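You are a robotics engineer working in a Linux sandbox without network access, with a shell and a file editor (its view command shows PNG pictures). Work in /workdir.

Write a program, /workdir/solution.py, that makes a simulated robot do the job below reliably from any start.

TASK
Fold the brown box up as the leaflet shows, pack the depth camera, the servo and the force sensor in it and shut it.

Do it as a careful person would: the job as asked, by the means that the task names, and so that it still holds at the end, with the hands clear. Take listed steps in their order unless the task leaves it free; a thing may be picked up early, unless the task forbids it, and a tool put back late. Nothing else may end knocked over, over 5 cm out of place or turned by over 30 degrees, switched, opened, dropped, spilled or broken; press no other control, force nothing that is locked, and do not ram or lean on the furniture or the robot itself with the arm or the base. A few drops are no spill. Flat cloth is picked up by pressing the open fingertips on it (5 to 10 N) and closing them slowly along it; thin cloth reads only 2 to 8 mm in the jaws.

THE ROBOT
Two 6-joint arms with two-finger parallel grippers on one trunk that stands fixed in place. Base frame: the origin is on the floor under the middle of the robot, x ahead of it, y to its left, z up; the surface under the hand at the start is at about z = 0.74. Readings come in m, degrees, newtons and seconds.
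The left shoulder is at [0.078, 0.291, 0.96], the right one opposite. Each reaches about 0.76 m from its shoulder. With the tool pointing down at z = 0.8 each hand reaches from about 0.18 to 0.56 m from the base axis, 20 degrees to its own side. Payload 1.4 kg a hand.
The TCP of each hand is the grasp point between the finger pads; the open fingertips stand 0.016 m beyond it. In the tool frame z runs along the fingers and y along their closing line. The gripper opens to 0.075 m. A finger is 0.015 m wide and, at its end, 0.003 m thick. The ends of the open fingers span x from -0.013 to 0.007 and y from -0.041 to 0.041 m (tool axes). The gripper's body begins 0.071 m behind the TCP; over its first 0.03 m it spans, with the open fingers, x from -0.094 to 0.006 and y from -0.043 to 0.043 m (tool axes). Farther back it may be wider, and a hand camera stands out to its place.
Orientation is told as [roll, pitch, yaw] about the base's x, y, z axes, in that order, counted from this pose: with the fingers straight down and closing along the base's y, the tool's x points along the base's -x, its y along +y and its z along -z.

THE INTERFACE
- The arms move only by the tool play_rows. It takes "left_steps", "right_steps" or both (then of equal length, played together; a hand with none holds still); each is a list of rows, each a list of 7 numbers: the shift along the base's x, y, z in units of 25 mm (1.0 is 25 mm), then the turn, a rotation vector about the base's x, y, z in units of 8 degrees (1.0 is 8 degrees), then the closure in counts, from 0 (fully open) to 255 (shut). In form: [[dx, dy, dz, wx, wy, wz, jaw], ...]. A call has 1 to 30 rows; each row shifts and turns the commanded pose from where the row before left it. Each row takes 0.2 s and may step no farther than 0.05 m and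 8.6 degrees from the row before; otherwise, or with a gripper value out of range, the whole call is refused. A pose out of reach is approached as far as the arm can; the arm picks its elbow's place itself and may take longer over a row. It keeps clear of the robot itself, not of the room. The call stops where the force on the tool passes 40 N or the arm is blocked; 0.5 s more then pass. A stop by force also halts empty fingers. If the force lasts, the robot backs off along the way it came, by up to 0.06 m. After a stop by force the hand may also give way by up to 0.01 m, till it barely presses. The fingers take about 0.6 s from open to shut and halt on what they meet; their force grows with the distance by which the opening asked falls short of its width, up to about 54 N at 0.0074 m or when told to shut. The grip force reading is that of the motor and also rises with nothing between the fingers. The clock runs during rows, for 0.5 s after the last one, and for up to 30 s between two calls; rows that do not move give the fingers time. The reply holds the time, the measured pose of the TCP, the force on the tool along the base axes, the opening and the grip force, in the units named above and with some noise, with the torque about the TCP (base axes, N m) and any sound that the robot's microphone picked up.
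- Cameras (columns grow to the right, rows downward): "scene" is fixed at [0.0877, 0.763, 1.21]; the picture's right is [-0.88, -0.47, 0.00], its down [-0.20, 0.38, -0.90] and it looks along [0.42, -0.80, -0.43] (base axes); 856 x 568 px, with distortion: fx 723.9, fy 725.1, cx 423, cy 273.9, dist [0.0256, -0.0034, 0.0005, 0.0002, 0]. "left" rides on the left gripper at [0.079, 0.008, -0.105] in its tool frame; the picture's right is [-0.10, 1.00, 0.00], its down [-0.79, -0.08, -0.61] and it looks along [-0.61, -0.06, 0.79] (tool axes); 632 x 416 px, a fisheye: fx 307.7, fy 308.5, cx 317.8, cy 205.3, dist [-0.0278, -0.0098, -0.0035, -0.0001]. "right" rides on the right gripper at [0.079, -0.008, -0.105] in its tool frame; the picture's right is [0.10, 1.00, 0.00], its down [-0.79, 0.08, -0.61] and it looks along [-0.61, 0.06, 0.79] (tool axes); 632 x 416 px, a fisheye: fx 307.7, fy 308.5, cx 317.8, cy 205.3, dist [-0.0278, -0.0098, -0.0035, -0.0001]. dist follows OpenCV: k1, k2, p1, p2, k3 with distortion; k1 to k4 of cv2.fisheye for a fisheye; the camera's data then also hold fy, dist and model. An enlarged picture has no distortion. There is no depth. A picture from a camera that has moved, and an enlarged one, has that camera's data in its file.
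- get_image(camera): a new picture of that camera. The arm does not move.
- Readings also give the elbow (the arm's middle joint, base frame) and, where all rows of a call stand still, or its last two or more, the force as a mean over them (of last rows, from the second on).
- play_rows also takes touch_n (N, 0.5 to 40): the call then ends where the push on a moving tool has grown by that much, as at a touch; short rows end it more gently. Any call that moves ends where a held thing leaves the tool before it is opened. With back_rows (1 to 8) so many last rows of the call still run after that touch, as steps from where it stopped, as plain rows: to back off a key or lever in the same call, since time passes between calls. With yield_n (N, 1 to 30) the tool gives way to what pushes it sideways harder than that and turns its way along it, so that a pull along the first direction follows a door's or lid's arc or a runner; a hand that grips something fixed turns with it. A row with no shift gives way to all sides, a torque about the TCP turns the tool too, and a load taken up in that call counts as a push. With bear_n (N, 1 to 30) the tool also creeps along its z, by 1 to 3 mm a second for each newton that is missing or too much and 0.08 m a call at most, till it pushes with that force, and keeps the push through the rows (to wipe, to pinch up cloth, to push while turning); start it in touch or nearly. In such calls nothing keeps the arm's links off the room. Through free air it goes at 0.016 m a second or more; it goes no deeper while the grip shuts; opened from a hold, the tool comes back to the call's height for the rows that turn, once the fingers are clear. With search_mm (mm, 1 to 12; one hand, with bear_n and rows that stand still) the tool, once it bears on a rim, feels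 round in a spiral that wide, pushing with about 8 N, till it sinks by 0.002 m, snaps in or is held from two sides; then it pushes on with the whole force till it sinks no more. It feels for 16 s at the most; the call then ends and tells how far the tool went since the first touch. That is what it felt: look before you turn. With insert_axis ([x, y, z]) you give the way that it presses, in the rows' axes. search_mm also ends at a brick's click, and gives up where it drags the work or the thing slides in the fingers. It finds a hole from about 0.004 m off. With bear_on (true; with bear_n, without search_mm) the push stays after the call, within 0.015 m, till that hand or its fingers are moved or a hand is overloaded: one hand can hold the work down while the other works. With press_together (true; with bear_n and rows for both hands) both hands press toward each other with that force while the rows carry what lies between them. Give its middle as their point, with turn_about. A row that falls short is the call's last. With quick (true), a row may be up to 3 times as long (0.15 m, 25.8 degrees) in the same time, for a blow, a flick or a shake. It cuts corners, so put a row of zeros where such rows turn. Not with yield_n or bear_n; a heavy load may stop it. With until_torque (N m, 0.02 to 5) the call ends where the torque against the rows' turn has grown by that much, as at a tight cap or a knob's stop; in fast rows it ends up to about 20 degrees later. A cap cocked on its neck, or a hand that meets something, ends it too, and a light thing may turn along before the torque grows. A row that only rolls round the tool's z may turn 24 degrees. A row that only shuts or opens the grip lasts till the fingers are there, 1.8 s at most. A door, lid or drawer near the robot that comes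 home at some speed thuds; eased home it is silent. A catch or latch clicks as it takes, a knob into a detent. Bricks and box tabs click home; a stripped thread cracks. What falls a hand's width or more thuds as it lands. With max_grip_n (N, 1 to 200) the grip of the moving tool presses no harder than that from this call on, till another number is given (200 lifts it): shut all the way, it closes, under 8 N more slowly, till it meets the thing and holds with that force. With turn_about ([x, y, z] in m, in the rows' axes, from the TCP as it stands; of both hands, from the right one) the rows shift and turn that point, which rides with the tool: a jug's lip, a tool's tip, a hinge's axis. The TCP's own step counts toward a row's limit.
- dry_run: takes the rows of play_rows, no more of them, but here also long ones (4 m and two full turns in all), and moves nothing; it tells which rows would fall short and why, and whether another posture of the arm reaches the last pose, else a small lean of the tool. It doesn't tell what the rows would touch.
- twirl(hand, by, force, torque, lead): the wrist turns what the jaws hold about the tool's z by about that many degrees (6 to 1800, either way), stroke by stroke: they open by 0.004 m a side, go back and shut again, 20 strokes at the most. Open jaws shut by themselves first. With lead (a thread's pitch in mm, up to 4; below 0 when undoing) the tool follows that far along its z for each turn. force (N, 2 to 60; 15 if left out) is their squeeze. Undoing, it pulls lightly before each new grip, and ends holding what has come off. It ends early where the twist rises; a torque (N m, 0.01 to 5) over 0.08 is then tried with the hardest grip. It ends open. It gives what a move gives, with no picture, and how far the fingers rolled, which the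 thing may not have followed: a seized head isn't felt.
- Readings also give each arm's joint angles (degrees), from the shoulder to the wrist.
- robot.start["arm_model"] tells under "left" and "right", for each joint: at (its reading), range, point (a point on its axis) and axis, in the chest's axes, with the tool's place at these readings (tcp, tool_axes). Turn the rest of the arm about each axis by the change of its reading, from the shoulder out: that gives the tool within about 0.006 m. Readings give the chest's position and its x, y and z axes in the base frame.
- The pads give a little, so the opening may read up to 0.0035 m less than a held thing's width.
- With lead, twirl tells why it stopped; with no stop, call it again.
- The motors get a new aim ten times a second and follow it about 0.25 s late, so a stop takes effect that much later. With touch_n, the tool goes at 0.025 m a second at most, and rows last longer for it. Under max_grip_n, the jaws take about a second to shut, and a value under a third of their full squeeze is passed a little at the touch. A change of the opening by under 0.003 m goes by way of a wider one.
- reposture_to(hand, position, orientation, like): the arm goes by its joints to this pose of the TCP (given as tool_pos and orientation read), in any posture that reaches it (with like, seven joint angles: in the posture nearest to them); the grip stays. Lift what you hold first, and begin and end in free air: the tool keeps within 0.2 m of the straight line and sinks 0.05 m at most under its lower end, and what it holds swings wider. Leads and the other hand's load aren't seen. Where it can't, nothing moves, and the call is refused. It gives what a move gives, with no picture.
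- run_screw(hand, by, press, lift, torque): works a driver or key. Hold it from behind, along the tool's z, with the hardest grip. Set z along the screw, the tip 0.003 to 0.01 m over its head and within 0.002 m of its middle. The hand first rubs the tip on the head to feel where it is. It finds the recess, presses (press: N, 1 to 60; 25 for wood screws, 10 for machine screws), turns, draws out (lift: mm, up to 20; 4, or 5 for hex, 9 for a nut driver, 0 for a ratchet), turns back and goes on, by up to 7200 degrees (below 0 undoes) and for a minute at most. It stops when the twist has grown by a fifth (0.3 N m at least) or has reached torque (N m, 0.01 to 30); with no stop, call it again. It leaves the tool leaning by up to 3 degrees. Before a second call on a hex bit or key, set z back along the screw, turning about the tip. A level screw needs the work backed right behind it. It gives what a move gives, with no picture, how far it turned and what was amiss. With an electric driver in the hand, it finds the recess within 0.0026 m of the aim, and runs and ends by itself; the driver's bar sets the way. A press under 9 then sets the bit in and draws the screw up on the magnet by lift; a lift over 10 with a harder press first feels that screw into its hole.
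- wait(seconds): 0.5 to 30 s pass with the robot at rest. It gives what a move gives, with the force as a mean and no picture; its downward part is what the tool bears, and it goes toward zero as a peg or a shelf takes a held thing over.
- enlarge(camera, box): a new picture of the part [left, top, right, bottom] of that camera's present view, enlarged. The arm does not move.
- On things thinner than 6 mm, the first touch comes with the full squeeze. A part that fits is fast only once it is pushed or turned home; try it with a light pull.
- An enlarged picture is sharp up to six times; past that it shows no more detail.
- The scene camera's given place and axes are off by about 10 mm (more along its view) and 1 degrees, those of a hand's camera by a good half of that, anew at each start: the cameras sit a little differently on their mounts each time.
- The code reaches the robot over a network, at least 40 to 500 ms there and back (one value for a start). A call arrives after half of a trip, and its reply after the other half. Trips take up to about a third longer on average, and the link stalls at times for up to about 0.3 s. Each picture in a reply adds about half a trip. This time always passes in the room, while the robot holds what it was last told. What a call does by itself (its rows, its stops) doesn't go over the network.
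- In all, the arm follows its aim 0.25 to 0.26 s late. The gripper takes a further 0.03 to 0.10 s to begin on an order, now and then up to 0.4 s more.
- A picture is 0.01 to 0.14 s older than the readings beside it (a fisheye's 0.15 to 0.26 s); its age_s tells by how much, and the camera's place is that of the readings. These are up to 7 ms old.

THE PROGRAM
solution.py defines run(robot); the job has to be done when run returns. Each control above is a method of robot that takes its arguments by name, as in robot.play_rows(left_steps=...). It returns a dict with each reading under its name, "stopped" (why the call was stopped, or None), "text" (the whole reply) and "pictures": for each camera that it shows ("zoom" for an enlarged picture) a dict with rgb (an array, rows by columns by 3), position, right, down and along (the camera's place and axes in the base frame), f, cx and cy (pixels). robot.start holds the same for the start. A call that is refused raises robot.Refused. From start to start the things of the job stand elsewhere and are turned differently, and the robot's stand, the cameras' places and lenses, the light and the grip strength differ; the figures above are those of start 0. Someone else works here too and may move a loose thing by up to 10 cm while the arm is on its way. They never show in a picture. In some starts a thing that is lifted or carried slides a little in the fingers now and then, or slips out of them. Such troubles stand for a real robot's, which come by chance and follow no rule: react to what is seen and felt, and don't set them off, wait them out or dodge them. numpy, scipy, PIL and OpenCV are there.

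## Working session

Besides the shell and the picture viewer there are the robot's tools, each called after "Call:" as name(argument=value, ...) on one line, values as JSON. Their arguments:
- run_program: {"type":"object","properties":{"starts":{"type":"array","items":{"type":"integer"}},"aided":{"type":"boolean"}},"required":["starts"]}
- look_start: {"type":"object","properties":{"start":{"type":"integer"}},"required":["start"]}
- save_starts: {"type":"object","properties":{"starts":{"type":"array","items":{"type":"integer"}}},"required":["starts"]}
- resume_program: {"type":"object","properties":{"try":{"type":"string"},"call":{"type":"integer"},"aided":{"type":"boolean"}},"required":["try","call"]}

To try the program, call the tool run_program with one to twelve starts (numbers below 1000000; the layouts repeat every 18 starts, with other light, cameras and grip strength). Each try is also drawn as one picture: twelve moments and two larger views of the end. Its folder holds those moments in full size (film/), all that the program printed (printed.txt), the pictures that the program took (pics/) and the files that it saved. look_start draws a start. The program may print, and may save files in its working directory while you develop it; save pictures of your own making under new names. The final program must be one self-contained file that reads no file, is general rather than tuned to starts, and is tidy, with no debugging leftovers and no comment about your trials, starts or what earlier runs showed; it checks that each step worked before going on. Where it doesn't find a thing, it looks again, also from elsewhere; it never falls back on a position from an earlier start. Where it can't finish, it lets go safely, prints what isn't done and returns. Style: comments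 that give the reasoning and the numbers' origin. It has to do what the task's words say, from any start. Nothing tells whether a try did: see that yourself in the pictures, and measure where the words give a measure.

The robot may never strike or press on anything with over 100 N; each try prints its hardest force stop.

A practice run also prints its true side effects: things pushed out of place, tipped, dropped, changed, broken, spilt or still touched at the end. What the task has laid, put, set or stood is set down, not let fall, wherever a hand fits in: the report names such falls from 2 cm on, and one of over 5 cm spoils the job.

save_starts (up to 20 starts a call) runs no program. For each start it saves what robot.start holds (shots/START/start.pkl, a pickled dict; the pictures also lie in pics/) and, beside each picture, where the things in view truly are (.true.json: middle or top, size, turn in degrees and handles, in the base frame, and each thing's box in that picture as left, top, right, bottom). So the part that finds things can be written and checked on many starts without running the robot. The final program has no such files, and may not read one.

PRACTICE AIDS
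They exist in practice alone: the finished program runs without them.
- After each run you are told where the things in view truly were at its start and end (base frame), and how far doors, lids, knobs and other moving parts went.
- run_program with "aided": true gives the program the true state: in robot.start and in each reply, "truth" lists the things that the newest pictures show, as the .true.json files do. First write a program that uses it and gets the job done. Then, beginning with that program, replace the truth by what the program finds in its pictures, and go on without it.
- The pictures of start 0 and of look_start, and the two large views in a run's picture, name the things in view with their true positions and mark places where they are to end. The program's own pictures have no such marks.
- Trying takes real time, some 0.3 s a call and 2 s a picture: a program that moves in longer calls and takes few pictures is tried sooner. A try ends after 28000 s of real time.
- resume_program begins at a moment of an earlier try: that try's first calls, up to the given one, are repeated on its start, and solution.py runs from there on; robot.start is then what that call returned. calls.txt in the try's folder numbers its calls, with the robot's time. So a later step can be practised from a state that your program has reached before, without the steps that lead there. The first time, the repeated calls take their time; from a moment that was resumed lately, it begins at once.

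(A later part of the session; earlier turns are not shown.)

```bash
cd /workdir; cat src/i_job.py
```

```text
# ---------------------------------------------------------------- folding
# A crease that is held bent for some seconds keeps about 0.68 of what it was bent beyond
# 15 degrees. So a panel that is to stay square must be folded to about 150.
LATCHED = {'front': 89.4, 'top': 83, 'inner': 96, ('side', 1): 89, ('side', -1): 89,
           ('front ear', 1): 90, ('front ear', -1): 90}     # the angles that the tabs lock
TUCKED = 167       # degrees from the base: a lid whose flap stands on the front wall gets to 164 only
TRAY_BORNE = [(92, -120), (92, 69)]      # the near side's crease: as a rule the table must reach under it
FAR_BORNE = [(60, -120), (60, 69)]       # for the far creases the box may come nearer, and overhang the table's edge


def ray(degrees):
    return np.array([cosd(degrees), sind(degrees)])


def on_inner(front, rolled, along, off):
    """(out, up) from the front crease: a point off the inner wall's outer face, when that has
    rolled by so many degrees from the front wall's plane."""
    return 45 * ray(front) + 6.7 * ray(front + 0.65 * rolled) + along * ray(front + rolled) + off * ray(front + rolled - 90)


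def on_lid(back, lid, along, off):
    """(out, up) from the back crease: a point off the lid's outer face."""
    return 45 * ray(back) + along * ray(back + lid) + off * ray(back + lid - 90)


def on_flap(back, lid, flap, along, off):
    return on_lid(back, lid, 128, 0) + along * ray(back + lid + flap) + off * ray(back + lid + flap - 90)


def at_lid(box, stance, point, lean, gap=0, force=(0, 0)):
    """An aim for the end of the pad that is nearer the front wall. point and force are (out, up) from the back crease."""
    crease, (camera, pitch) = Crease(box, 'back'), stance
    return tip_aim(crease.point(*point), facing(crease.out, camera, lean, pitch), gap, -crease.out, np.array(force) @ [crease.out, Z])


def carried_by(name):
    """A panel and those that hang on it."""
    return [other for other, panel in PANELS.items() if PANELS[name].index in panel.line]


def stances(arms, pitches=(0, 10, 20, 30, -10, -20)):
    """Options for a hand that works across a crease: its camera to either side, and its lean along the crease."""
    return [(0.25 * abs(pitch) + 3 * (arm.pose()[0][2] > 0.9), arm, (camera, pitch))
            for arm in arms for camera in (1, -1) for pitch in pitches]


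class Folder(Packer):
    def bite(self, name, to):
        """Bends a panel toward an angle within one hand: one fingertip pins its parent, the other pad
        holds its edge, and the hand rolls inward. The squeeze draws the fingertip into the crease, where
        it can't slide. To fold a standing panel right over, it stands farther in, and the jaws do the work."""
        edge = 'inner' if name == 'top' else name
        length = 49.5 if name == 'top' else PANELS[name].length
        flat, over = self.bent(edge) < 13, self.bent(edge) > 40
        start = -3 * flat                  # at first the outer tip is a card's thickness lower

        def inside_by():
            return min(OPEN - 6 - length * cosd(self.bent(edge)), length + 2) if over else 4

        def width():
            return inside_by() + length * cosd(self.bent(edge)) + CARD / 2 * sind(self.bent(edge))

        def press(by):
            return np.interp(by, [20, 45], [22, 16])

        def plan(box, camera, pitch, along, roll):
            crease, low, wide = Crease(box, name), 1.5 + 6 * sind(abs(pitch)), min(OPEN, width() + 9)
            return [tip_aim(crease.point(-inside_by(), up, along), facing(crease.out, camera, -by, pitch), gap, -crease.out, -force * Z)
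                    for up, by, gap, force in ((max(25, 12 + length * sind(self.bent(edge))), start, wide, 0),
                                               (low, start, wide, press(0)), (low, roll, wide - 12, press(roll)))]

        room = 45 if name[0] == 'side' else 18
        # A finger that leans along the crease would reach a flat panel's edge only with its corner.
        options = [(cost + 0.02 * abs(along) + flat * max(0, abs(stance[1]) - 8) + 2.5 * less, arm, (*stance, along, roll))
                   for cost, arm, stance in stances(self.arms) for along in (0, room, -room)
                   for less, roll in enumerate([29] if over else np.minimum([50, 44, 38, 32], to))]
        action, (_, down, _) = self.alone(plan, options, ['lid', *carried_by(name)])
        arm, crease, before, roll = action.arm, Crease(self.box, name), self.bent(edge), action.settings[3]
        self.bear(arm, down)
        # The links flex under the press, unseen by the readings: so the roll is counted from the pose as now read.
        landed, pivot = arm.pose()[1], arm.tip(-crease.out)

        def pinning(by, gap, force):
            # The squeeze draws the inner fingertip toward the crease; the arm takes some of that over.
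            return arm.boosted(tip_aim(pivot, turn(crease.axis, by - start) @ landed, gap, -crease.out,
                                       -force * (Z + np.interp(by, [start, 8], [0, 0.1]) * crease.out)))

        def span(by):
            """The opening for a roll: a hard squeeze on a flat panel, else what folds it as far as goes or is wanted."""
            if over:
                fold = 80 + (to - 80) * by / roll
                return (CARD / 2 * (1 + cosd(fold)) + inside_by() * sind(fold)) / sind(fold - by)
            return length - 9 if flat else max(0, 2 + length * cosd(to - roll))

        # The jaws close slowly, or their jolt would stop the call.
        for gap, enough in zip(width() - np.array([1.5, 4.8, 8.1]), (10, 8, 0) if flat else (2, 0)):
            going = self.play({arm: [(arm.told_q, now) for now in np.arange(gap, arm.told_gap, 1.2)[::-1]]}, max_grip_n=200)
            if arm.grip > enough or not going:
                break
        # The roll goes in short calls, so that the press can be kept up between them.
        rolled = start
        for rolls in np.linspace(start, roll, 33)[1:].reshape(8, -1):
            # A panel that has come to be clamped between the pads would lock the hand if that rolled on.
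            if arm.gap < 10 or flat and not (going and arm.grip > 1):
                break
            # While friction alone holds the fingertip, the hand must not pull on it; later it must not let the box wander.
            pivot = np.where(Z + (before + rolled < 18), arm.tip(-crease.out), pivot)
            gaps, grip = [span(by) for by in rolls], 7 if over else 30 if flat else 22
            aims = [pinning(by, max(now, arm.gap - 3) if over else arm.gap, press(by)) for by, now in zip(rolls, gaps)]
            going = self.play({arm: [(q, now) for (q, _), now in zip(self.way(arm, aims), gaps)]}, max_grip_n=grip)
            rolled = rolls[-1]
            if going:
                arm.keep_up(press(rolled))
        if arm.grip > 1 or not flat:
            self.wait(3 if arm.gap > 10 else 6)
        if not flat and 10 < arm.gap < inside_by() * cosd(roll) + length * (0.33 if over else 1):
            self.jaws(arm, span(roll), max_grip_n=16 if over else 35)
            self.wait(4)
        arm.boost, folded = 0, over or not flat and arm.gap < span(roll) + 10
        # Opening drives the lower fingertip into the table, so the press is eased first and the jaws go slowly.
        self.leave(arm, *[pinning(rolled, gap, 7) for gap in (arm.told_gap, *np.arange(arm.gap, length + 23, 7))],
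                   *[pinning(rolled * part, OPEN, 0).moved(Z * up) for part, up in ((1, 0.01), (0.5, 0.05), (0, 0.075))])
        guesses = [('top', 6, 3), ('inner', 12, 10)] if name == 'top' else [(name, min(75, 0.55 * to) if folded else before + 15, 25)]
        # A side that is folded right over levers its ears back against the flat walls.
        guesses += [(ear, self.angle(ear) - 1, 4) for ear in carried_by(name)[1:] if not flat and name != 'top']
        self.look_across(arm, crease.out, guesses)

    def look_across(self, arm, out, guesses):
        """Looks at a panel from beyond its edge and from well inside its crease: in any one view
        it may be seen edge-on, or its edge may move along the line of sight."""
        (p, R), views = arm.pose(), []

        def plan(_, shift, yaw):
            return [Aim(p + shift * MM * out, turn(Z, yaw) @ R, OPEN)]

        for far in (70, -90):
            options = [(abs(far - shift - 88 * out @ turn(Z, yaw) @ R[:, 0]) / 5 + abs(yaw) / 50, arm, (shift, yaw))
                       for shift in (-90, -60, -20, 0, 30, 60) for yaw in (0, 25, -25, 50, -50)]
            self.travel(arm, self.choose(plan, options, busy=self.other_balls(arm, 0.015)).aims(self.box)[0])
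            views.append(self.view(arm))
        self.look(arm, guesses, views)

    def holding_spots(self, name):
        """Where the other hand can pin the blank while one works at the front or at the back."""
        if name == 'front':
            return [('back', 0, 92), ('lid', 0, 140), ('lid', 0, 180), ('lid', 0, 220)]
        if self.tracker.fixed:
            return [('base', u, -35) for u in (0, 45, -45)] + [('top', u, -118) for u in (0, 70, -70)]
        return [('top', u, -116) for u in (0, 70, -70)] + [('inner', u, -150) for u in (70, -70)]

    def push_ear(self, name, to):
        """Sweeps an ear in with a pad. It pushes low, where the side wall doesn't give way."""
        end = name[0].split()[0]
        arm = self.roles()[end == 'back']

        def plan(box, ahead, lean):
            crease = Crease(box, name)
            up, inward = crease.axis * np.sign(crease.axis[2]), unit(crease.up * [1, 1, 0])
            tilt = turn(unit(cross(Z, arm.chain.point[0] - crease.at)), lean)

            def at(angle, clear=0, force=0.0):
                along, push = ray(angle) @ [crease.out, crease.up], ray(angle + 90) @ [crease.out, crease.up]
                R = (tilt @ turn(cross(Z, inward), np.interp(angle, [60, 120], [0, 8]))
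                     @ turn(cross(crease.out, inward), ahead) @ facing(cross(-crease.out, Z)))
                slant = max(0, ahead - angle)          # then the ear's end meets the pad first
                clear = (clear + CARD / 2 + 13 * sind(slant)) / cosd(slant) + 4 * max(0, sind(angle - 90 - ahead))
                point = crease.at + (along * (crease.length - 13) - up * 12 - push * clear - 6 * R[:, 0]) * MM
                aim = tip_aim(point, R, 36 + 0.45 * slant, -inward, push * force)
                # A fingertip that scrapes over the blank would catch in a crease.
                lowest = aim.p[2] + (R[2, 2] * TIP - np.abs(R[2, :2]) @ [0.006, 0.021]) - box.origin[2]
                return aim.moved(Z * max(0, 9 * MM - lowest))

            beside = at(crease.angle, 13 + 33 * norm(up[:2]))      # the ear's upper edge overhangs
            return [beside.moved(Z * 0.05), beside,
                    *[at(angle, 0, 0.8) for angle in np.linspace(crease.angle, to, 10)[1:]],
                    at(to - 30), at(to - 55, 3), at(to - 55, 3).moved(Z * 0.05)]

        def tight(*stance):
            beside = plan(self.box, *stance)[1]
            return max(0, 5 - hand_distance(beside.p, beside.R, beside.gap, points).min())

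        points = self.obstacles()
        action = self.choose(plan, [(0.3 * abs(lean) + 0.05 * abs(ahead - 10) + 3 * tight(ahead, lean), arm, (ahead, lean))
                                    for ahead in range(-40, 41, 10) for lean in (0, 6, 12, 20, 28, -6)], list(PANELS))
        self.hold_down(action, self.holding_spots(end), 22)
        aims = self.begin(action)
        self.move(arm, aims[1], step=15)
        self.settle(arm, aims[1], 2)
        self.move(arm, *aims[2:-3], step=8)
        self.wait(5)
        self.move(arm, *aims[-3:], step=15)
        self.look(arm, [(name, 75, 33), (('side', name[1]), self.angle(('side', name[1])) - 3, 9)])

    def square_side(self, name):
        """A side that gave way under its ears is pushed a little past upright with a pad."""
        arm = self.roles()[0]

        def plan(box, camera, pitch):
            crease = Crease(box, name)
            along = -35 * np.sign(crease.axis @ box.R[0][:, 1])
            return [tip_aim(crease.point(out, up, along), facing(crease.out, camera, 0, pitch), 50, crease.out)
                    for out, up in ((28, 62), (28, 30), (-2, 30), (20, 32), (20, 65))]

        action = self.choose(plan, stances([arm]), list(PANELS))
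        self.hold_down(action, self.holding_spots('front'), 22)
        aims = self.begin(action)
        self.move(arm, *aims[1:3], step=10)
        self.move(arm, *aims[3:], step=12)
        self.look(arm, [(name, 82, 18)])

    def pin_base(self, action):
        self.hold_down(action, [('base', u, v) for u in (0, 40, -40) for v in (32, 20)], 25)

    def raise_front(self):
        """A leaning finger slides under the inner wall, whose creases were bitten, and lifts both walls."""
        arm = self.roles()[0]

        def plan(box, camera, pitch):
            crease, low = Crease(box, 'front'), 3.5 + 6 * sind(abs(pitch))
            stops = [((115, 35), 0), ((108, low), 0), ((85, low), 0)] + [
                (on_inner(front, rolled, 30, off), force) for front, rolled, off, force in (
                    (8, 22, 6, 1), (18, 26, 3, 1), (32, 32, 1.5, 1), (48, 37, 1.5, 1.3), (64, 41, 1.5, 1.6),
                    (80, 44, 1.5, 2), (60, 30, 1.5, 0), (40, 20, 3, 0))] + [((85, 75), 0), ((75, 115), 0)]
            return [tip_aim(crease.point(*at), facing(crease.out, camera, 35, pitch), OPEN, crease.out, -crease.out * force)
                    for at, force in stops]

        action = self.choose(plan, stances([arm]), list(PANELS))
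        self.pin_base(action)
        aims = self.begin(action)
        self.move(arm, aims[1], step=12)
        self.settle(arm, aims[1])
        self.move(arm, *aims[2:-4], step=6)
        self.wait(4)
        self.move(arm, *aims[-4:], step=12)
        self.look_across(arm, Crease(self.box, 'front').out, [('front', 42, 20), ('inner', self.angle('inner'), 8)])

    def crease_top(self):
        """Of the narrow top's two creases, whichever gives first goes on giving, and that must be
        the first one. So the pads clamp the second, and the hand rolls about the first."""
        arm = self.roles()[0]

        def plan(box, camera, pitch):
            crease = Crease(box, 'front')
            front, wall = crease.angle, crease.angle + self.bent('inner')
            stops = ((front, wall, 72, 36, 0), (front, wall, -3, 36, 0), (front, wall - 10, -3, 0, 0), (38, 85, -3, 0, 5),
                     (38, 120, -3, 0, 5), (42, 97, -3, 0, 0), (42, 92, -3, 30, 0), (42, 90, 72, 40, 0))
            return [tip_aim(crease.point(*45 * ray(front) + along * ray(wall)), facing(crease.out, camera, 90 - wall, pitch),
                            gap, None, force * ray(front - 90) @ [crease.out, Z]) for front, wall, along, gap, force in stops]

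        action = self.choose(plan, stances([arm]), list(PANELS))
        self.hold_down(action, self.holding_spots('front'), 22)
        aims = self.begin(action)
< truncated lines 255-352 >
...y(0))

            # Pushed near its crease, the lid stays almost straight, so its wings pass the back ears.
            stops = [((240, 45), 60, 0), ((170, 28), 60, 0), ((80, 28), 60, 0), (at(25, 12, 15), 60, 0)]
            stops += [(at(tilt, wall, 13), lean, 3 * ray(tilt + wall + 105)) for tilt, wall, lean in (
                (17, 27, 56), (8, 44, 51), (0, 62, 45), (0, 78, 38), (0, 90, 32))]
            stops += [(at(0, 70, 10), 35, 0), (on_lid(40, 5, 60, 12), 50, 0), (on_lid(35, 5, 170, 25), 55, 0)]
            return [tip_aim(crease.point(*point), facing(crease.out, camera, lean, pitch), 0, None,
                            force * np.ones(2) @ [crease.out, Z]) for point, lean, force in stops]

        def tipping(box, camera, pitch):
            crease = Crease(box, 'front')
            grip = tip_aim(self.ridge(box) - Z * 13.5 * MM, facing(crease.out, camera, 0, pitch), 30)
            tipped = [Aim(crease.at + turn(crease.axis, -tilt) @ (grip.p - crease.at), turn(crease.axis, -tilt) @ grip.R, 0,
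                          -force * Z, torque=crease.axis * torque) for tilt, force, torque in (
                (0, 4, 0), (12, 4, 0), (25, 4, 0), (17, 8, 0.4), (8, 8, 0.4), (0, 8, 0.4))]
            return [grip.moved(Z * 0.04), grip, *tipped]

        self.park(back)
        tip = self.begin(self.choose(tipping, stances([front]), list(PANELS)))
        push = self.choose(pushing, stances([back]), list(PANELS)).aims(self.box)
        self.move(front, tip[1], step=12)
        self.jaws(front, 0, max_grip_n=35)
        if not 5 < front.gap < 13:
            raise Trouble('the front wall is not between the fingers')
        self.travel(back, push[0])
        self.settle(back, push[0], 2)
        self.move(front, *tip[2:5], swing=4)
        self.move(back, *push[1:4], step=10)
        for held, pushed in zip(tip[5:], push[4:]):
            self.play({front: self.way(front, [held]), back: self.way(back, [pushed])}, step=6, swing=3)
        self.move(back, *push[7:9], step=6)
        self.wait(8)
        self.move(back, *push[9:], step=10)
        here = Aim(*front.pose(), 25)
        self.move(front, here)
        self.move(front, here.moved(Z * 0.07), step=15)
        self.tracker.guess('back', 45, 15)
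        self.look_round()

    def folding_lid(self, box, *stance):
        """Under the lid and over with it, till the lower finger is behind the back wall. That finger would dig in
        if it slid down the wall. So for the last aim, which takes the lid down, the hand turns about it."""
        wall, lid = self.angle('back'), self.angle('lid')
        lean = max(40, 100 - wall - lid)
        stops = [(on_lid(wall, lid, 150, 30), lean), (on_lid(wall, lid, 60, 14), lean), (on_lid(66, 8, 60, 5), 42, 0, (-2, 1)),
                 (on_lid(78, 10, 60, 5), 38, 0, (-2.5, 0)), (on_lid(90, 12, 60, 5), 32, 0, (-3, -1))]
        stops += [(on_lid(90, lid, 60, off), lean, 71, (out, -3.5)) for lid, off, lean, out in (
            (24, 4, 28, -2), (35, 3, 28, -1.7), (45, 2.5, 28, -1.5), (58, 1.5, 30, -1.3))]
        stops += [((4, 32) + gap * ray(180 - lean), lean, gap, force) for lean, gap, force in (
            (34, 71, (-1, -3.5)), (34, 71, (-3, -3)), (20, 53, (-2.5, -7)))]
        return [at_lid(box, stance, *stop) for stop in stops]

    def tucking(self, box, *stance):
        """Onto the ridge, off it, and out to watch. On the flap's face a fingertip would slide up and push the lid down.
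        So the finger's back takes the flap's edge along, and ends as a shoehorn just inside the ridge and just over it."""
        ridge = (self.ridge(box) - Crease(box, 'back').at) @ Crease(box, 'back').out / MM
        stops = [((ridge, 75), -35), ((ridge, 46), -35, 0, (0, -12)), ((ridge - 1, 50), -35), ((-178, 72), -25), ((-178, 90), -25)]
        lid = (self.angle('back'), self.angle('lid')) if self.angle('back') > 75 else (90, 64)
        for more, clear, under, lean, push in ((0, 12, 8, -4, 0), (0, 4, 8, -4, 0), (15, 4, 11, -8, 3), (30, 3, 12, -13, 3)):
            out, up = on_flap(*lid, self.angle('flap') + more, PANELS['flap'].length, CARD / 2)
            stops.append(((min(out - clear, ridge + 4), max(up - under, 51)), lean, 0, (push, 0)))
        stops += [((ridge + 11, 51), -15, 0, (3, 0)), ((ridge - 12, 57), -15)]
        return [at_lid(box, stance, *stop) for stop in stops]

    def shut(self):
        """One hand holds the tray by its ridge while the other folds the lid over. Then the first tucks the flap in.
        That was creased short of square, so it springs against the front wall and keeps the lid shut."""
        front, back = self.roles()
        fold = self.choose(self.folding_lid, stances([back]), list(PANELS))
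        tuck = self.choose(self.tucking, stances([front]), list(PANELS), fold.balls())
        self.park(back)
        _, hold, *aside, watch = self.begin(tuck)[:5]
        self.bear(front, hold)
        front.pressing = True
        out, (first, under, *over, holding, backing, lowering) = Crease(self.box, 'back').out, fold.aims(self.box)
        self.travel(back, first)
        self.settle(back, first)
        self.move(back, under, step=15, max_grip_n=200)
        self.move(back, *over, step=4)
        self.tracker.guess('back', 90, 2)
        # The wings must have gone in by now, or the fingertip would have been held back.
        if (back.tip(-out) - over[-1].at)[2] > 10 * MM:
            self.move(back, *[aim.slack() for aim in (*over[-2::-1], under, first)], step=8)
            self.look(front, [('back', 55, 10), ('lid', 20, 12)])
            raise Trouble('the wings did not go in')
        front.pressing = False
        self.move(front, *aside, step=12)
        # The back hand stays over the lid till that is seen to stay down by itself: once it has
        # sprung open, its wings catch on the back ears.
        pressed, guesses = False, [('lid', 64, 8), ('flap', self.angle('flap'), 3)]
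        for _ in range(4):
            self.move(back, holding, step=4)
            self.ease_off(front)
            self.move(front, watch, step=12)
            with suppress(Trouble):
                self.look(front, guesses)
            if pressed and self.bent('lid') > 172:
                break
            pressed = self.bent('lid') > TUCKED or self.tuck_flap(tuck, backing, lowering)
            if pressed:
                self.press_lid(front, self.flush(self.box, *tuck.settings))
            guesses = [('back', 87, 2), ('lid', 80, 8), ('flap', 62, 4)]
        self.move(back, holding.slack(OPEN).moved(0.05 * (Z + out)), step=8)
        self.look_round()

    def tuck_flap(self, tuck, backing, lowering):
        """The shoehorn stays where it is till the lid is seen to have come down past it."""
        front, back = self.roles()
        before, touch, *sweep, horn, away = tuck.aims(self.box)[5:]
        self.move(front, before, step=8)
        self.settle(front, before)
        self.move(front, touch, step=4)
        self.play({front: self.way(front, [*sweep, horn]), back: self.way(back, [backing])}, step=3)
        for more in (0, 3, 6, 9):
            self.settle(front, horn.moved(Crease(self.box, 'back').out * more * MM), 2)
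            self.move(back, lowering, step=2, swing=1.5)
            with suppress(Trouble):
                self.look(front, [('back', 87, 2), ('lid', 82, 6), ('flap', 93, 6)])
            if self.bent('lid') > TUCKED:
                break
            self.move(back, backing, step=4, swing=4)
        self.move(front, away, step=6)
        self.wait(3)
        return self.bent('lid') > TUCKED

    def flush(self, box, camera, pitch):
        """With one fingertip on the lid and the other on the ridge, the lid goes down just flush."""
        out = Crease(box, 'back').out
        aim = tip_aim(self.ridge(box) + out * 2 * MM, facing(out, camera, 0, pitch), 16, -out)
        return [aim.moved(Z * 0.035), aim.pushing(-14 * Z)]

    def press_lid(self, arm, aims):
        """A lid that resists before it is nearly down isn't forced."""
        self.move(arm, aims[0], step=12)
        self.settle(arm, aims[0], 2)
        arm.pressing = True
        if self.move(arm, aims[1].slack().moved(Z * 7 * MM), step=5, touch_n=12):
            self.bear(arm, aims[1])
            self.wait(6)

    def press_again(self):
        action, aims = self.alone(self.flush, stances(self.roles()[:1]), list(PANELS))
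        self.press_lid(action.arm, aims)
        self.wait(20)
        self.look_round()


# ---------------------------------------------------------------- the job
class Job(Folder):
    def __init__(self, robot, start):
        super().__init__(robot, start)
        self.undone, self.folding, self.lost = 'all', False, False

    def step(self, what, done, act, tries=3):
        """Repeats act, which is told how often it was tried before, till done() holds."""
        self.undone, self.tracker.share, slack = what, Tracker.SHARE, 45
        for tried in range(tries):
            if done() and not self.lost:
                return
            try:
                if self.lost:
                    self.recover()
                    if done():
                        return
                if self.folding and not self.lies_within(slack) and not any(map(self.packed, THINGS)):
                    self.shift()
                    slack = 45
                act(tried)
            except (Trouble, self.robot.Refused) as trouble:
                print(f'{what}: {trouble}; looking again')
                self.lost, slack = True, 15 if isinstance(trouble, OutOfReach) else 45
                # Panels that are seen edge-on show little outline, and would do so again from the same place.
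                self.tracker.share = max(0.45, self.tracker.share - 0.15)
        if self.lost:
            self.recover()
        if not done():
            raise Trouble('it did not work')

    def bend(self, what, name, least, wanted, act, tries):
        """Works on a crease till it keeps the wanted angle, but only once more after it has kept the least that will do."""
        needed = [wanted]

        def attempt(tried):
            before = self.bent(name)
            act(tried)
            needed.append(least if before > least else wanted)

        self.step(what, lambda: self.bent(name) > needed[-1], attempt, tries)

    def let_go(self):
        """Opens the hands that are down at the work, and takes them straight up."""
        for arm in self.arms:
            here = Aim(*arm.pose(), min(OPEN, arm.gap + 25) if arm.gap > 2 else arm.told_gap)
            if here.p[2] < TABLE + 0.09:
                self.leave(arm, here, here.moved(Z * 0.03), here.moved(Z * 0.08))
            arm.pressing, arm.spots = False, None

    def recover(self):
        self.let_go()
        if self.edge is not None:
            self.look_round()
        self.lost = False

    def lay(self, borne=TRAY_BORNE, on_lid=0):
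        """Clears the work place of things, and lays the box there."""
        self.folding, self.place, self.on_lid = False, self.work_place(borne), on_lid
        for name in THINGS:
            self.step(f'set the {name} aside', lambda: name not in self.things or not self.in_the_way(name, self.things[name]),
                      lambda _: self.set_aside(name), 5)
        # The arms can mostly make do with a box that didn't quite get there.
        with suppress(Trouble):
            self.step('lay the box straight', lambda: self.lies_within(25), lambda _: self.shift(), 4)
        self.folding = True

    def find_all(self):
        self.step('find the blank', lambda: self.edge is not None, lambda _: self.survey())
        for name in THINGS:
            self.step(f'find the {name}', lambda: name in self.things, lambda _: self.look_round(), 2)

    def sides(self):
        near = self.roles()[0].side
        for name, borne in ((('side', near), TRAY_BORNE), (('side', -near), FAR_BORNE)):
            self.lay(borne)
            self.bend('fold a side up', name, 76, 81, lambda _: self.bite(name, 151), 14)

    def fold_ears(self, ear, wanted):
        for name in ((ear, 1), (ear, -1)):
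            # An ear short of square overhangs its wall's crease, and that wall then jams on it.
            self.bend('fold an ear in', name, 83, wanted, lambda tried: self.push_ear(name, min(153 + 3 * tried, 162)), 6)

    def ears(self):
        self.lay()
        self.fold_ears('back ear', 84.5)
        self.fold_ears('front ear', 84.5)
        for name in (('side', 1), ('side', -1)):
            self.bend('square a side', name, 60, 78, lambda _: self.square_side(name), 4)

    def front_wall(self):
        self.step('crease the inner wall', lambda: self.bent('inner') > 12.5, lambda _: self.bite('top', 42), 8)
        self.step('raise the front wall', lambda: self.angle('front') > 30, lambda _: self.raise_front())
        self.step("crease the wall's top", lambda: self.angle('top') > 32, lambda _: self.crease_top())

    def inner_wall(self):
        self.step('roll the inner wall over till its tabs click', lambda: self.tracker.fixed, lambda _: self.roll_over(), 5)

    def back_wall(self):
        self.lost = True                   # the ears are looked at anew, in case they were brushed
        self.fold_ears('back ear', 83)
        self.bend('raise the back wall', 'back', 35, 38, lambda _: self.raise_back(), 4)

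    def fold_wing(self, name):
        self.bend('fold a wing in', name, 82, 86, lambda _: self.bite(name, 153 + 8 * (self.angle(name) > 78)), 14)

    def wings(self):
        """The raised lid would give way before the creases of its wings and its flap do. So the box
        is rocked onto it meanwhile, for the table to back it."""
        near = self.roles()[0].side
        self.lay([(92, 69), (87, 215), (20, 245)], on_lid=1)
        self.fold_wing(('wing', near))
        self.step('fold the flap in', lambda: self.angle('flap') > 48, lambda _: self.bite('flap', 102), 12)
        self.lay(FAR_BORNE, on_lid=1)
        self.fold_wing(('wing', -near))
        self.lay()

    def contents(self):
        for name in 2 * list(THINGS):      # twice, in case a later thing has pushed an earlier one
            self.step(f'pack the {name}', lambda: self.packed(name),
                      lambda _: self.pack(name) if name in self.things else self.look_round(), 7)

    def lid(self):
        self.bend('shut the lid', 'lid', 173, 175, lambda _: self.press_again() if self.bent('lid') > TUCKED else self.shut(), 5)


def run(robot):
    job = Job(robot, robot.start)
    try:
        for stage in (job.find_all, job.sides, job.ears, job.front_wall, job.inner_wall, job.back_wall, job.wings,
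                      job.contents, job.lid):
            stage()
        print('The box is folded, packed and shut.')
    except (Trouble, robot.Refused) as trouble:
        print(f'Not done: {job.undone} ({trouble}), nor what comes after that.')
    with suppress(Trouble, robot.Refused):
        job.let_go()
        job.park(*job.arms)
```

```bash
cd /workdir; cat src/f_plan.py src/g_work.py
```

```text
# ---------------------------------------------------------------- choosing postures
def hand_distance(p, R, gap, points):
    """About how far (mm) points are from a hand. Its shape is taken from pictures of it."""
    x, y, z = ((points - p) @ R).T / MM
    back = TIP / MM - z                                  # counted from the fingertips
    beside = np.abs(y) - gap / 2                         # counted from the pads
    thick = np.interp(back, [0, 35, 52, 66], [3.5, 12, 22, 33])
    finger = np.max([-back, back - 88, x - 6, (-6 - back - x) * 0.7, -88 - x, -beside, (beside - thick) * 0.9], 0)
    rail = np.max([80 - back, back - 108, x - 6, -94 - x, np.abs(y) - 46], 0)
    motor = np.max([100 - back, back - 230, np.hypot(x + 46, y) - 32], 0)
    camera = np.max([np.abs(back - 148) - 17, x - 104, -40 - x, np.abs(y) - 20], 0)
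    return np.min([finger, rail, motor, camera], 0)


def hand_corners(p, R, gap):
    """The corners of a hand that can come lowest, other than the fingertips."""
    corners = [(x, s * y, 16 - back) for s in (1, -1) for x, y, back in (
        (6, gap / 2 + 33, 66), (-85, gap / 2 + 33, 66), (-50, gap / 2 + 15, 45), (104, 20, 148), (90, 20, 131))]
    return p + np.array(corners) * MM @ R.T


def facing(closing, camera=1, roll=0.0, pitch=0.0):
    """Tool axes: fingers down and closing along the level way closing, the camera to its left
    (1) or right (-1). pitch leans the hand toward its camera, roll then leans it toward closing."""
    x = camera * cross(Z, closing)
    R = np.transpose([x, cross(-Z, x), -Z])
    return turn(cross(Z, closing), roll) @ turn(cross(Z, x), pitch) @ R


def home_joints(arm, aim):
    """A first guess of the joint angles for an aim."""
    reach = aim.p - 0.17 * aim.R[:, 2] - 0.044 * aim.R[:, 0] - arm.chain.point[0]
    heading = np.arctan2(reach[1], reach[0])
    x = rot(-Z * heading) @ aim.R[:, 0]
    return np.array([-heading, 0.7, 1.1, 1.0, 1.57, np.arctan2(-x[1], -x[0] - 0.5 * x[2])])


def arm_balls(arm, q):
    """Balls (middles, radii) that hold a hand, its camera and its forearm."""
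    p, R, _, joints = arm.chain.forward(q)
    hand = np.array([(0, 8, 10), (-15, 35, 39), (-44, 90, 56), (-44, 150, 60), (88, 148, 22)]) * MM
    middles = [p + R @ [x, 0, TIP - back] for x, back, _ in hand] + [joints[4]]
    middles += [joints[3] + (joints[2] - joints[3]) * part for part in (0, 0.3, 0.6, 1)]
    return np.array(middles), np.r_[hand[:, 2], 0.058, 0.072, 0.05, 0.06, 0.06]


def apart(balls, others):
    return (norm(balls[0][:, None] - others[0]) - balls[1][:, None] - others[1]).min(initial=1) / MM


def off_trunk(p, R):
    """By how much (mm) the wrist and the camera keep out of the space that the robot guards round its trunk."""
    wrist, camera = p + R @ [-0.044, 0, -0.169], p + R @ [0.088, 0, -0.132]
    return min(wrist[0] - np.interp(wrist[2], [0.96, 1], [0.25, 0.19]), camera[0] - 0.16) / MM


def box_points(shape, skip):
    """Points along the panels' edges, and all over the lid, which a finger could reach between its edges."""
    use = ~np.isin(EDGE_PANEL, [PANELS[name].index for name in skip if name in PANELS])
    edges = np.einsum('nij,nj->ni', shape.R[EDGE_PANEL[use]], EDGE_AT[use]) + shape.t[EDGE_PANEL[use]]
    return edges if 'lid' in skip else np.vstack([edges, shape.point('lid', FACES['lid'])])


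def thing_points(name, place):
    """Points round the top of a thing that lies at place (x, y, yaw)."""
    long, wide = THINGS[name][0]
    rim = ring(long) if long == wide else np.clip(ring(60), [-long * MM, -wide * MM], [long * MM, wide * MM])
    return np.c_[rim, np.full(len(rim), 0.02)] @ rot(Z * place[2]).T + [*place[:2], TABLE]


class Crease:
    """Axes at a panel's crease, fixed to its parent: out from the crease, along it, and up."""

    def __init__(self, shape, name):
        panel = PANELS[name]
        R, t = shape.R[panel.parent.index], shape.t[panel.parent.index]
        self.at, self.out, self.up = R @ panel.at + t, R @ panel.out, R[:, 2]
        self.axis = R @ panel.axis
        self.angle, self.length = shape.angle[panel.index], panel.length

    def point(self, out, up, along=0.0):
        return self.at + (out * self.out + up * self.up + along * self.axis) * MM


def sind(degrees):
    return np.sin(np.radians(degrees))


def cosd(degrees):
    return np.cos(np.radians(degrees))


def loose_joints(arm, aim, near=None):
    """Joint angles for a pose in passing: where it is out of reach, the hand leans toward the arm's foot."""
    tip = aim.p + aim.R[:, 2] * TIP
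    about = unit(cross(Z, arm.chain.point[0] - tip))
    for lean in range(0, 70, 5):
        R = turn(about, lean) @ aim.R
        eased = Aim(tip - R[:, 2] * TIP, R, aim.gap)
        q = arm.joints(eased, home_joints(arm, eased) if near is None or near[2] < 0.6 else near)
        if q is not None and q[2] > 0.6 and q[3] < arm.chain.range[3, 1] - 0.04:
            return np.clip(q, *(arm.chain.range + [0.03, -0.03]).T)
    raise OutOfReach(f'the {arm.name} arm cannot reach its place')


def joint_line(stops, gap):
    """A way straight through postures, in steps of 7 degrees at the most."""
    way = []
    for a, b in zip(stops, stops[1:]):
        way += [(q, gap) for q in np.linspace(a, b, int(np.abs(b - a).max() / 0.12) + 2)[1:]]
    return way


def leaning(arm, point, yaw, lean):
    """Tool axes for a hand over point: turned by yaw from its easiest bearing, and leaning toward its arm's foot."""
    home = unit((arm.chain.point[0] - point) * [1, 1, 0])
    return turn(cross(Z, home), lean) @ turn(Z, yaw) @ facing(cross(home, Z))


NO_BALLS = np.zeros((0, 3)), np.zeros(0)


class Action:
    """A plan with the arm and the settings that were chosen for it."""

    def __init__(self, arm, plan, settings, postures):
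        self.arm, self.plan, self.settings, self.postures = arm, plan, settings, postures

    def aims(self, box):
        return self.plan(box, *self.settings)

    def balls(self):
        middles, radii = zip(*[arm_balls(self.arm, q) for q in self.postures])
        return np.vstack(middles), np.hstack(radii)


# ---------------------------------------------------------------- getting about
class Worker(Rig):
    """The robot, with what it knows of the table: it looks, and takes its hands to their work."""

    def __init__(self, robot, start):
        super().__init__(robot, start)
        self.casts = {}
        self.leaflet, self.edge = np.zeros((0, 3)), None
        self.things = {}               # name: x, y, yaw as last seen

    @property
    def box(self):
        return self.tracker.shape()

    def angle(self, name):
        return self.box.angle[PANELS[name].index]

    def bent(self, name):
        """A panel's angle; the inner wall's is counted from the front wall, and the lid's from the base."""
        return self.angle(name) + (name == 'inner') * self.angle('top') + (name == 'lid') * self.angle('back')

    def other(self, arm):
        return self.arms[1 - arm.eye]

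    def other_balls(self, arm, extra=0.0):
        middles, radii = arm_balls(self.other(arm), self.other(arm).q)
        return middles, radii + extra

    def on_table(self, points):
        """How far (mm) points lie behind the table's edge."""
        return (points[..., :2] @ self.edge[0] - self.edge[1]) / MM

    # ---- looking

    def view(self, arm):
        self.rest()
        alone = arm.gap > OPEN - 3 and self.parked(self.other(arm))
        return View(arm.eye, self.picture(arm), arm.q, self.casts[arm.eye], alone * self.tracker.unhidden[arm.eye])

    def tour(self, poses, middle=(0, 0)):
        """Pictures from poses (x, y, z, yaw, lean) of the left hand and the mirrored ones of the right."""
        shots = []
        for x, y, z, yaw, lean in poses:
            aims = [Aim([middle[0] + x, middle[1] + y * arm.side, z],
                        turn(X, -lean * arm.side) @ turn(Z, yaw * arm.side) @ DOWN, OPEN) for arm in self.arms]
            self.play({arm: joint_line([arm.q, loose_joints(arm, aim)], OPEN) for arm, aim in zip(self.arms, aims)})
            self.wait(0.7)
            shots += [(arm.eye, self.picture(arm), arm.q) for arm in self.arms]
        return shots

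    def overview(self):
        """Views of the whole table from high above it."""
        shots = self.tour([(0.32, 0.24, 1.02, 0, 0), (0.34, 0.27, 1.0, 80, 0), (0.4, 0.24, 1.0, -45, 0),
                           (0.4, 0.18, 0.98, -90, 0)])
        for eye in (0, 1):
            self.casts.setdefault(eye, tint([shot[1] for shot in shots[eye::2]]))
        return [View(*shot, self.casts[shot[0]]) for shot in shots]

    def locate_box(self, views):
        """With its back wall half up, the box can rest on that as well as on its base: its silhouette tells which."""
        tracker, table, rated = self.tracker, Map(self.tracker, views, cell=6 * MM), []
        for view in views:
            view.camera = tracker.camera(view)[:2]
        for tracker.tipped in {0, int(20 < self.bent('lid') < 70)}:
            state = tracker.x[tracker.BOX].copy()
            score, state[[0, 1, 5]] = table.find_box(state, tracker.tipped, 180 if self.edge is None else 60)
            rated.append((sum(tracker.overlap(view, state) for view in views), tracker.tipped, score, state))
        _, tracker.tipped, score, state = max(rated)
        if score < 0.4:
            raise Trouble('the box is not to be seen')
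        tracker.x[tracker.BOX] = state
        tracker.loosen()

    def survey(self):
        """Finds all that is on the table. The flat blank serves as a target to calibrate the arms on."""
        views = self.overview()
        self.locate_box(views)
        middle = np.clip(self.box.point('base', [0, 55, 0])[:2], [0.38, -0.1], [0.48, 0.1])
        low = [(-0.03, 0.15, 0.9, -90, 20), (-0.06, 0.13, 0.84, -10, 30), (-0.05, 0.19, 0.86, 70, 0), (-0.06, 0.2, 0.95, 0, 0)]
        views += [View(*shot, self.casts[shot[0]]) for shot in self.tour(low, middle)]
        for eye in (0, 1):
            self.tracker.see_fingers(views[eye::2])
        if sum(self.tracker.follow(view) for view in views) < len(views) / 2:
            raise Trouble('the blank does not look as it should')
        table = Map(self.tracker, views)
        self.leaflet, self.edge = table.find_leaflet(), table.find_edge()
        self.note_things(table)

    def note_things(self, table):
        table.allowed = self.on_table(table.places) > 10
        places = {name: table.find_thing(name) for name in THINGS}
        self.things = {name: place for name, place in places.items() if place is not None}

    def doubt(self, spread):
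        """The creases that have been worked on may be off by so many degrees."""
        for name in list(PANELS)[1:]:
            # The narrow top is too small to be told from the inner wall that hangs on it.
            if (self.angle(name) > 5 or self.tracker.spread(name) > 3) and name not in ('top', *self.tracker.fixed):
                self.tracker.guess(name, self.angle(name), max(spread, self.tracker.spread(name)))

    def look_round(self):
        """Finds the box and the things anew, after something was not as expected."""
        self.park(*self.arms)
        views = self.overview()
        self.locate_box(views)
        self.doubt(25)
        if self.angle('back') > 5:
            self.tracker.sweep_lid(views)
            self.locate_box(views)
            self.tracker.sweep_lid(views)
        if not self.tracker.follow(*views[::-1]):
            raise Trouble('the box does not look as it should')
        self.note_things(Map(self.tracker, views))

    def look(self, arm, guesses=(), views=()):
        """Brings the box up to date from where a hand is, or from views that it has just taken.
        guesses: (crease, its likely angle, give or take)."""
        for guess in guesses:
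            self.tracker.guess(*guess)
        self.tracker.loosen()
        views = views or [self.view(arm)]
        if not self.tracker.follow(*views):
            self.doubt(9)
            if not self.tracker.follow(*views):
                raise Trouble('the box is not as it was expected')

    # ---- finding room

    def obstacles(self, touched=()):
        """Points on all that stands up from the table, but for what is to be touched."""
        box = box_points(self.box, touched)
        things = [thing_points(name, place) for name, place in self.things.items() if name not in touched]
        return np.vstack([box[box[:, 2] > TABLE + 8 * MM], self.leaflet, *things])

    def clearances(self, arm, q, gap, points, balls):
        """The room (mm) that a posture leaves to points, to the table, to balls and to the trunk."""
        p, R = arm.pose(q)
        own = arm_balls(arm, q)
        return (hand_distance(p, R, gap, points).min(initial=99), apart((own[0][5:], own[1][5:]), (points, 0)) + 10,
                (hand_corners(p, R, gap)[:, 2].min() - TABLE) / MM - CARD, apart(own, balls) - 3,
                2 * (off_trunk(*arm.chain.forward(q)[:2]) - self.shy))

    @staticmethod
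    def postures(arm, aims):
        """Joint angles for the aims, or None if a joint would come within 2 degrees of its limit."""
        postures = [home_joints(arm, aims[0])]
        for aim in aims:
            postures.append(arm.joints(aim, postures[-1]))
            if arm.chain.ease(postures[-1]) < 2 or arm.chain.margin(postures[-1] + arm.strain(postures[-1], aim)) < 1:
                return None
        return postures[1:]

    def choose(self, plan, options, touched=(), busy=NO_BALLS):
        """The best of options (cost, arm, settings) for plan(box, *settings), which gives aims.
        Joints near their limits and less than 10 mm of room add to the cost."""
        box, points, best = self.box, self.obstacles(touched), (40, None)
        for cost, arm, settings in sorted(options, key=lambda option: option[0]):
            if cost >= best[0]:
                break
            aims = plan(box, *settings)
            aims = aims[:-1:len(aims) // 8 + 1] + aims[-1:]
            postures = self.postures(arm, aims)
            if postures:
                margin = min(map(arm.chain.ease, postures))
                room = np.min([self.clearances(arm, q, aim.gap, points, busy) for q, aim in zip(postures, aims)])
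                cost += 0.6 * max(0, 12 - margin) + 1.5 * max(0, 10 - room)
                if cost < best[0]:
                    best = cost, Action(arm, plan, settings, postures)
                    self.rated = cost, margin, room
        if best[1] is None:
            raise OutOfReach('no posture reaches the work')
        return best[1]

    def route(self, arm, aim):
        """The shortest of a few ways to an aim that keeps clear of everything."""
        here, goal = Aim(*arm.pose(), aim.gap), loose_joints(arm, aim)
        points, balls = self.obstacles(), self.other_balls(arm)
        stops = [[]]
        for height in (0.83, 0.88, 0.97):
            ups = [loose_joints(arm, end.moved(Z * max(0, height - end.p[2]) * part), q)
                   for end, q, part in ((here, arm.q, 0.5), (here, arm.q, 1), (aim, goal, 1), (aim, goal, 0.5))]
            aside = loose_joints(arm, self.parking(arm))
            stops += [ups, ups[:2] + [np.r_[aside[:5], q[5]] for q in (arm.q, goal)] + ups[2:]]

        def room(postures):
            return np.min([(*self.clearances(arm, q, aim.gap, points, balls), (arm.pose(q)[0][2] - TIP - TABLE) / MM)
                           for q in postures], 0)

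        def cost(way):
            # Near the box the steps are short, so that no thin wall fits between two of them.
            postures = [arm.q]
            for q, _ in way:
                low = min(arm.pose(end)[0][2] for end in (postures[-1], q)) < points[:, 2].max(initial=TABLE) + 0.04
                postures += list(np.linspace(postures[-1], q, 5 if low else 2)[1:])
            return len(way) + 8 * max(0, *(enough - room(postures[1:])))

        enough, best = np.minimum(10, room([arm.q, goal]) - 1), (np.inf, None)
        for way in sorted((joint_line([arm.q, *between, goal], aim.gap) for between in stops), key=len):
            if len(way) < best[0]:
                best = min(best, (cost(way), way), key=lambda rated: rated[0])
        return best[1]

    def travel(self, arm, aim):
        self.ease_off(arm)
        arm.lead = np.zeros(6)
        for _ in range(3):
            through = self.play({arm: self.route(arm, aim)})
            if self.struck:
                break
            # Rows are steps from the robot's command, which can't be read. In free air it is where the hand is.
            self.rest()
            if through and norm(arm.read_p - arm.told_p) < 0.014 and norm(rotvec(arm.read_R @ arm.told_R.T)) < 0.07:
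                return
            arm.resync()
        raise Trouble(f'the {arm.name} arm was held up on its way')

    def ease_off(self, arm):
        """Takes a pressing hand off the box without dragging it, and up over its walls."""
        if arm.pressing:
            arm.pressing, arm.spots = False, None
            here = Aim(*arm.pose(), arm.told_gap)
            self.play({arm: [(arm.q, here.gap), (loose_joints(arm, here.moved(Z * max(0.03, TABLE + 0.06 - here.at[2])), arm.q), here.gap)]}, step=15)

    @staticmethod
    def parking(arm):
        return Aim([0.25, 0.42 * arm.side, 0.98], DOWN, OPEN)

    def parked(self, arm):
        return norm(arm.pose()[0] - self.parking(arm).p) < 0.04

    def park(self, *arms):
        for arm in arms:
            if not self.parked(arm):
                self.travel(arm, self.parking(arm).slack(arm.told_gap))

    def begin(self, action):
        """Takes the hand to the action's first aim, looks at the box from there, and gives the aims
        for the box as seen: what is left of the arm's errors is the same in the look and in the work."""
        arm = action.arm
        for _ in range(2):
            first = action.aims(self.box)[0]
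            self.travel(arm, first)
            self.look(arm)
            aims = action.aims(self.box)
            if norm(aims[0].p - first.p) < 0.015:
                self.settle(arm, aims[0])
                return aims
        raise Trouble('the box was moved')

    def alone(self, plan, options, touched=()):
        """Chooses and begins an action that needs only one hand."""
        action = self.choose(plan, options, touched)
        self.park(self.other(action.arm))
        return action, self.begin(action)

    def hold_down(self, action, spots, press):
        """The other hand pins the box to the table at one of spots, out of the action's way."""
        arm, busy = self.other(action.arm), action.balls()
        if arm.pressing and arm.spots == spots and apart(arm_balls(arm, arm.q), busy) > 15:
            return
        self.park(action.arm)

        def plan(box, spot, yaw, lean):
            at = box.point(spot[0], [*spot[1:], CARD])
            aim = tip_aim(at, leaning(arm, at, yaw, lean), 0, force=-press * Z)
            return [aim.slack().moved(Z * 0.05), aim]

        options = [(0.1 * lean + 0.01 * abs(yaw) + rank, arm, (spot, yaw, lean))
                   for rank, spot in enumerate(spots) if self.on_table(self.box.point(spot[0], [*spot[1:], 0])) > 10
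                   for yaw in (0, 45, -45, 90, -90) for lean in (0, 15, 25)]
        aim = self.begin(self.choose(plan, options, [spot[0] for spot in spots], (busy[0], busy[1] + 0.008)))[1]
        self.bear(arm, aim)
        arm.pressing, arm.spots = True, spots
```

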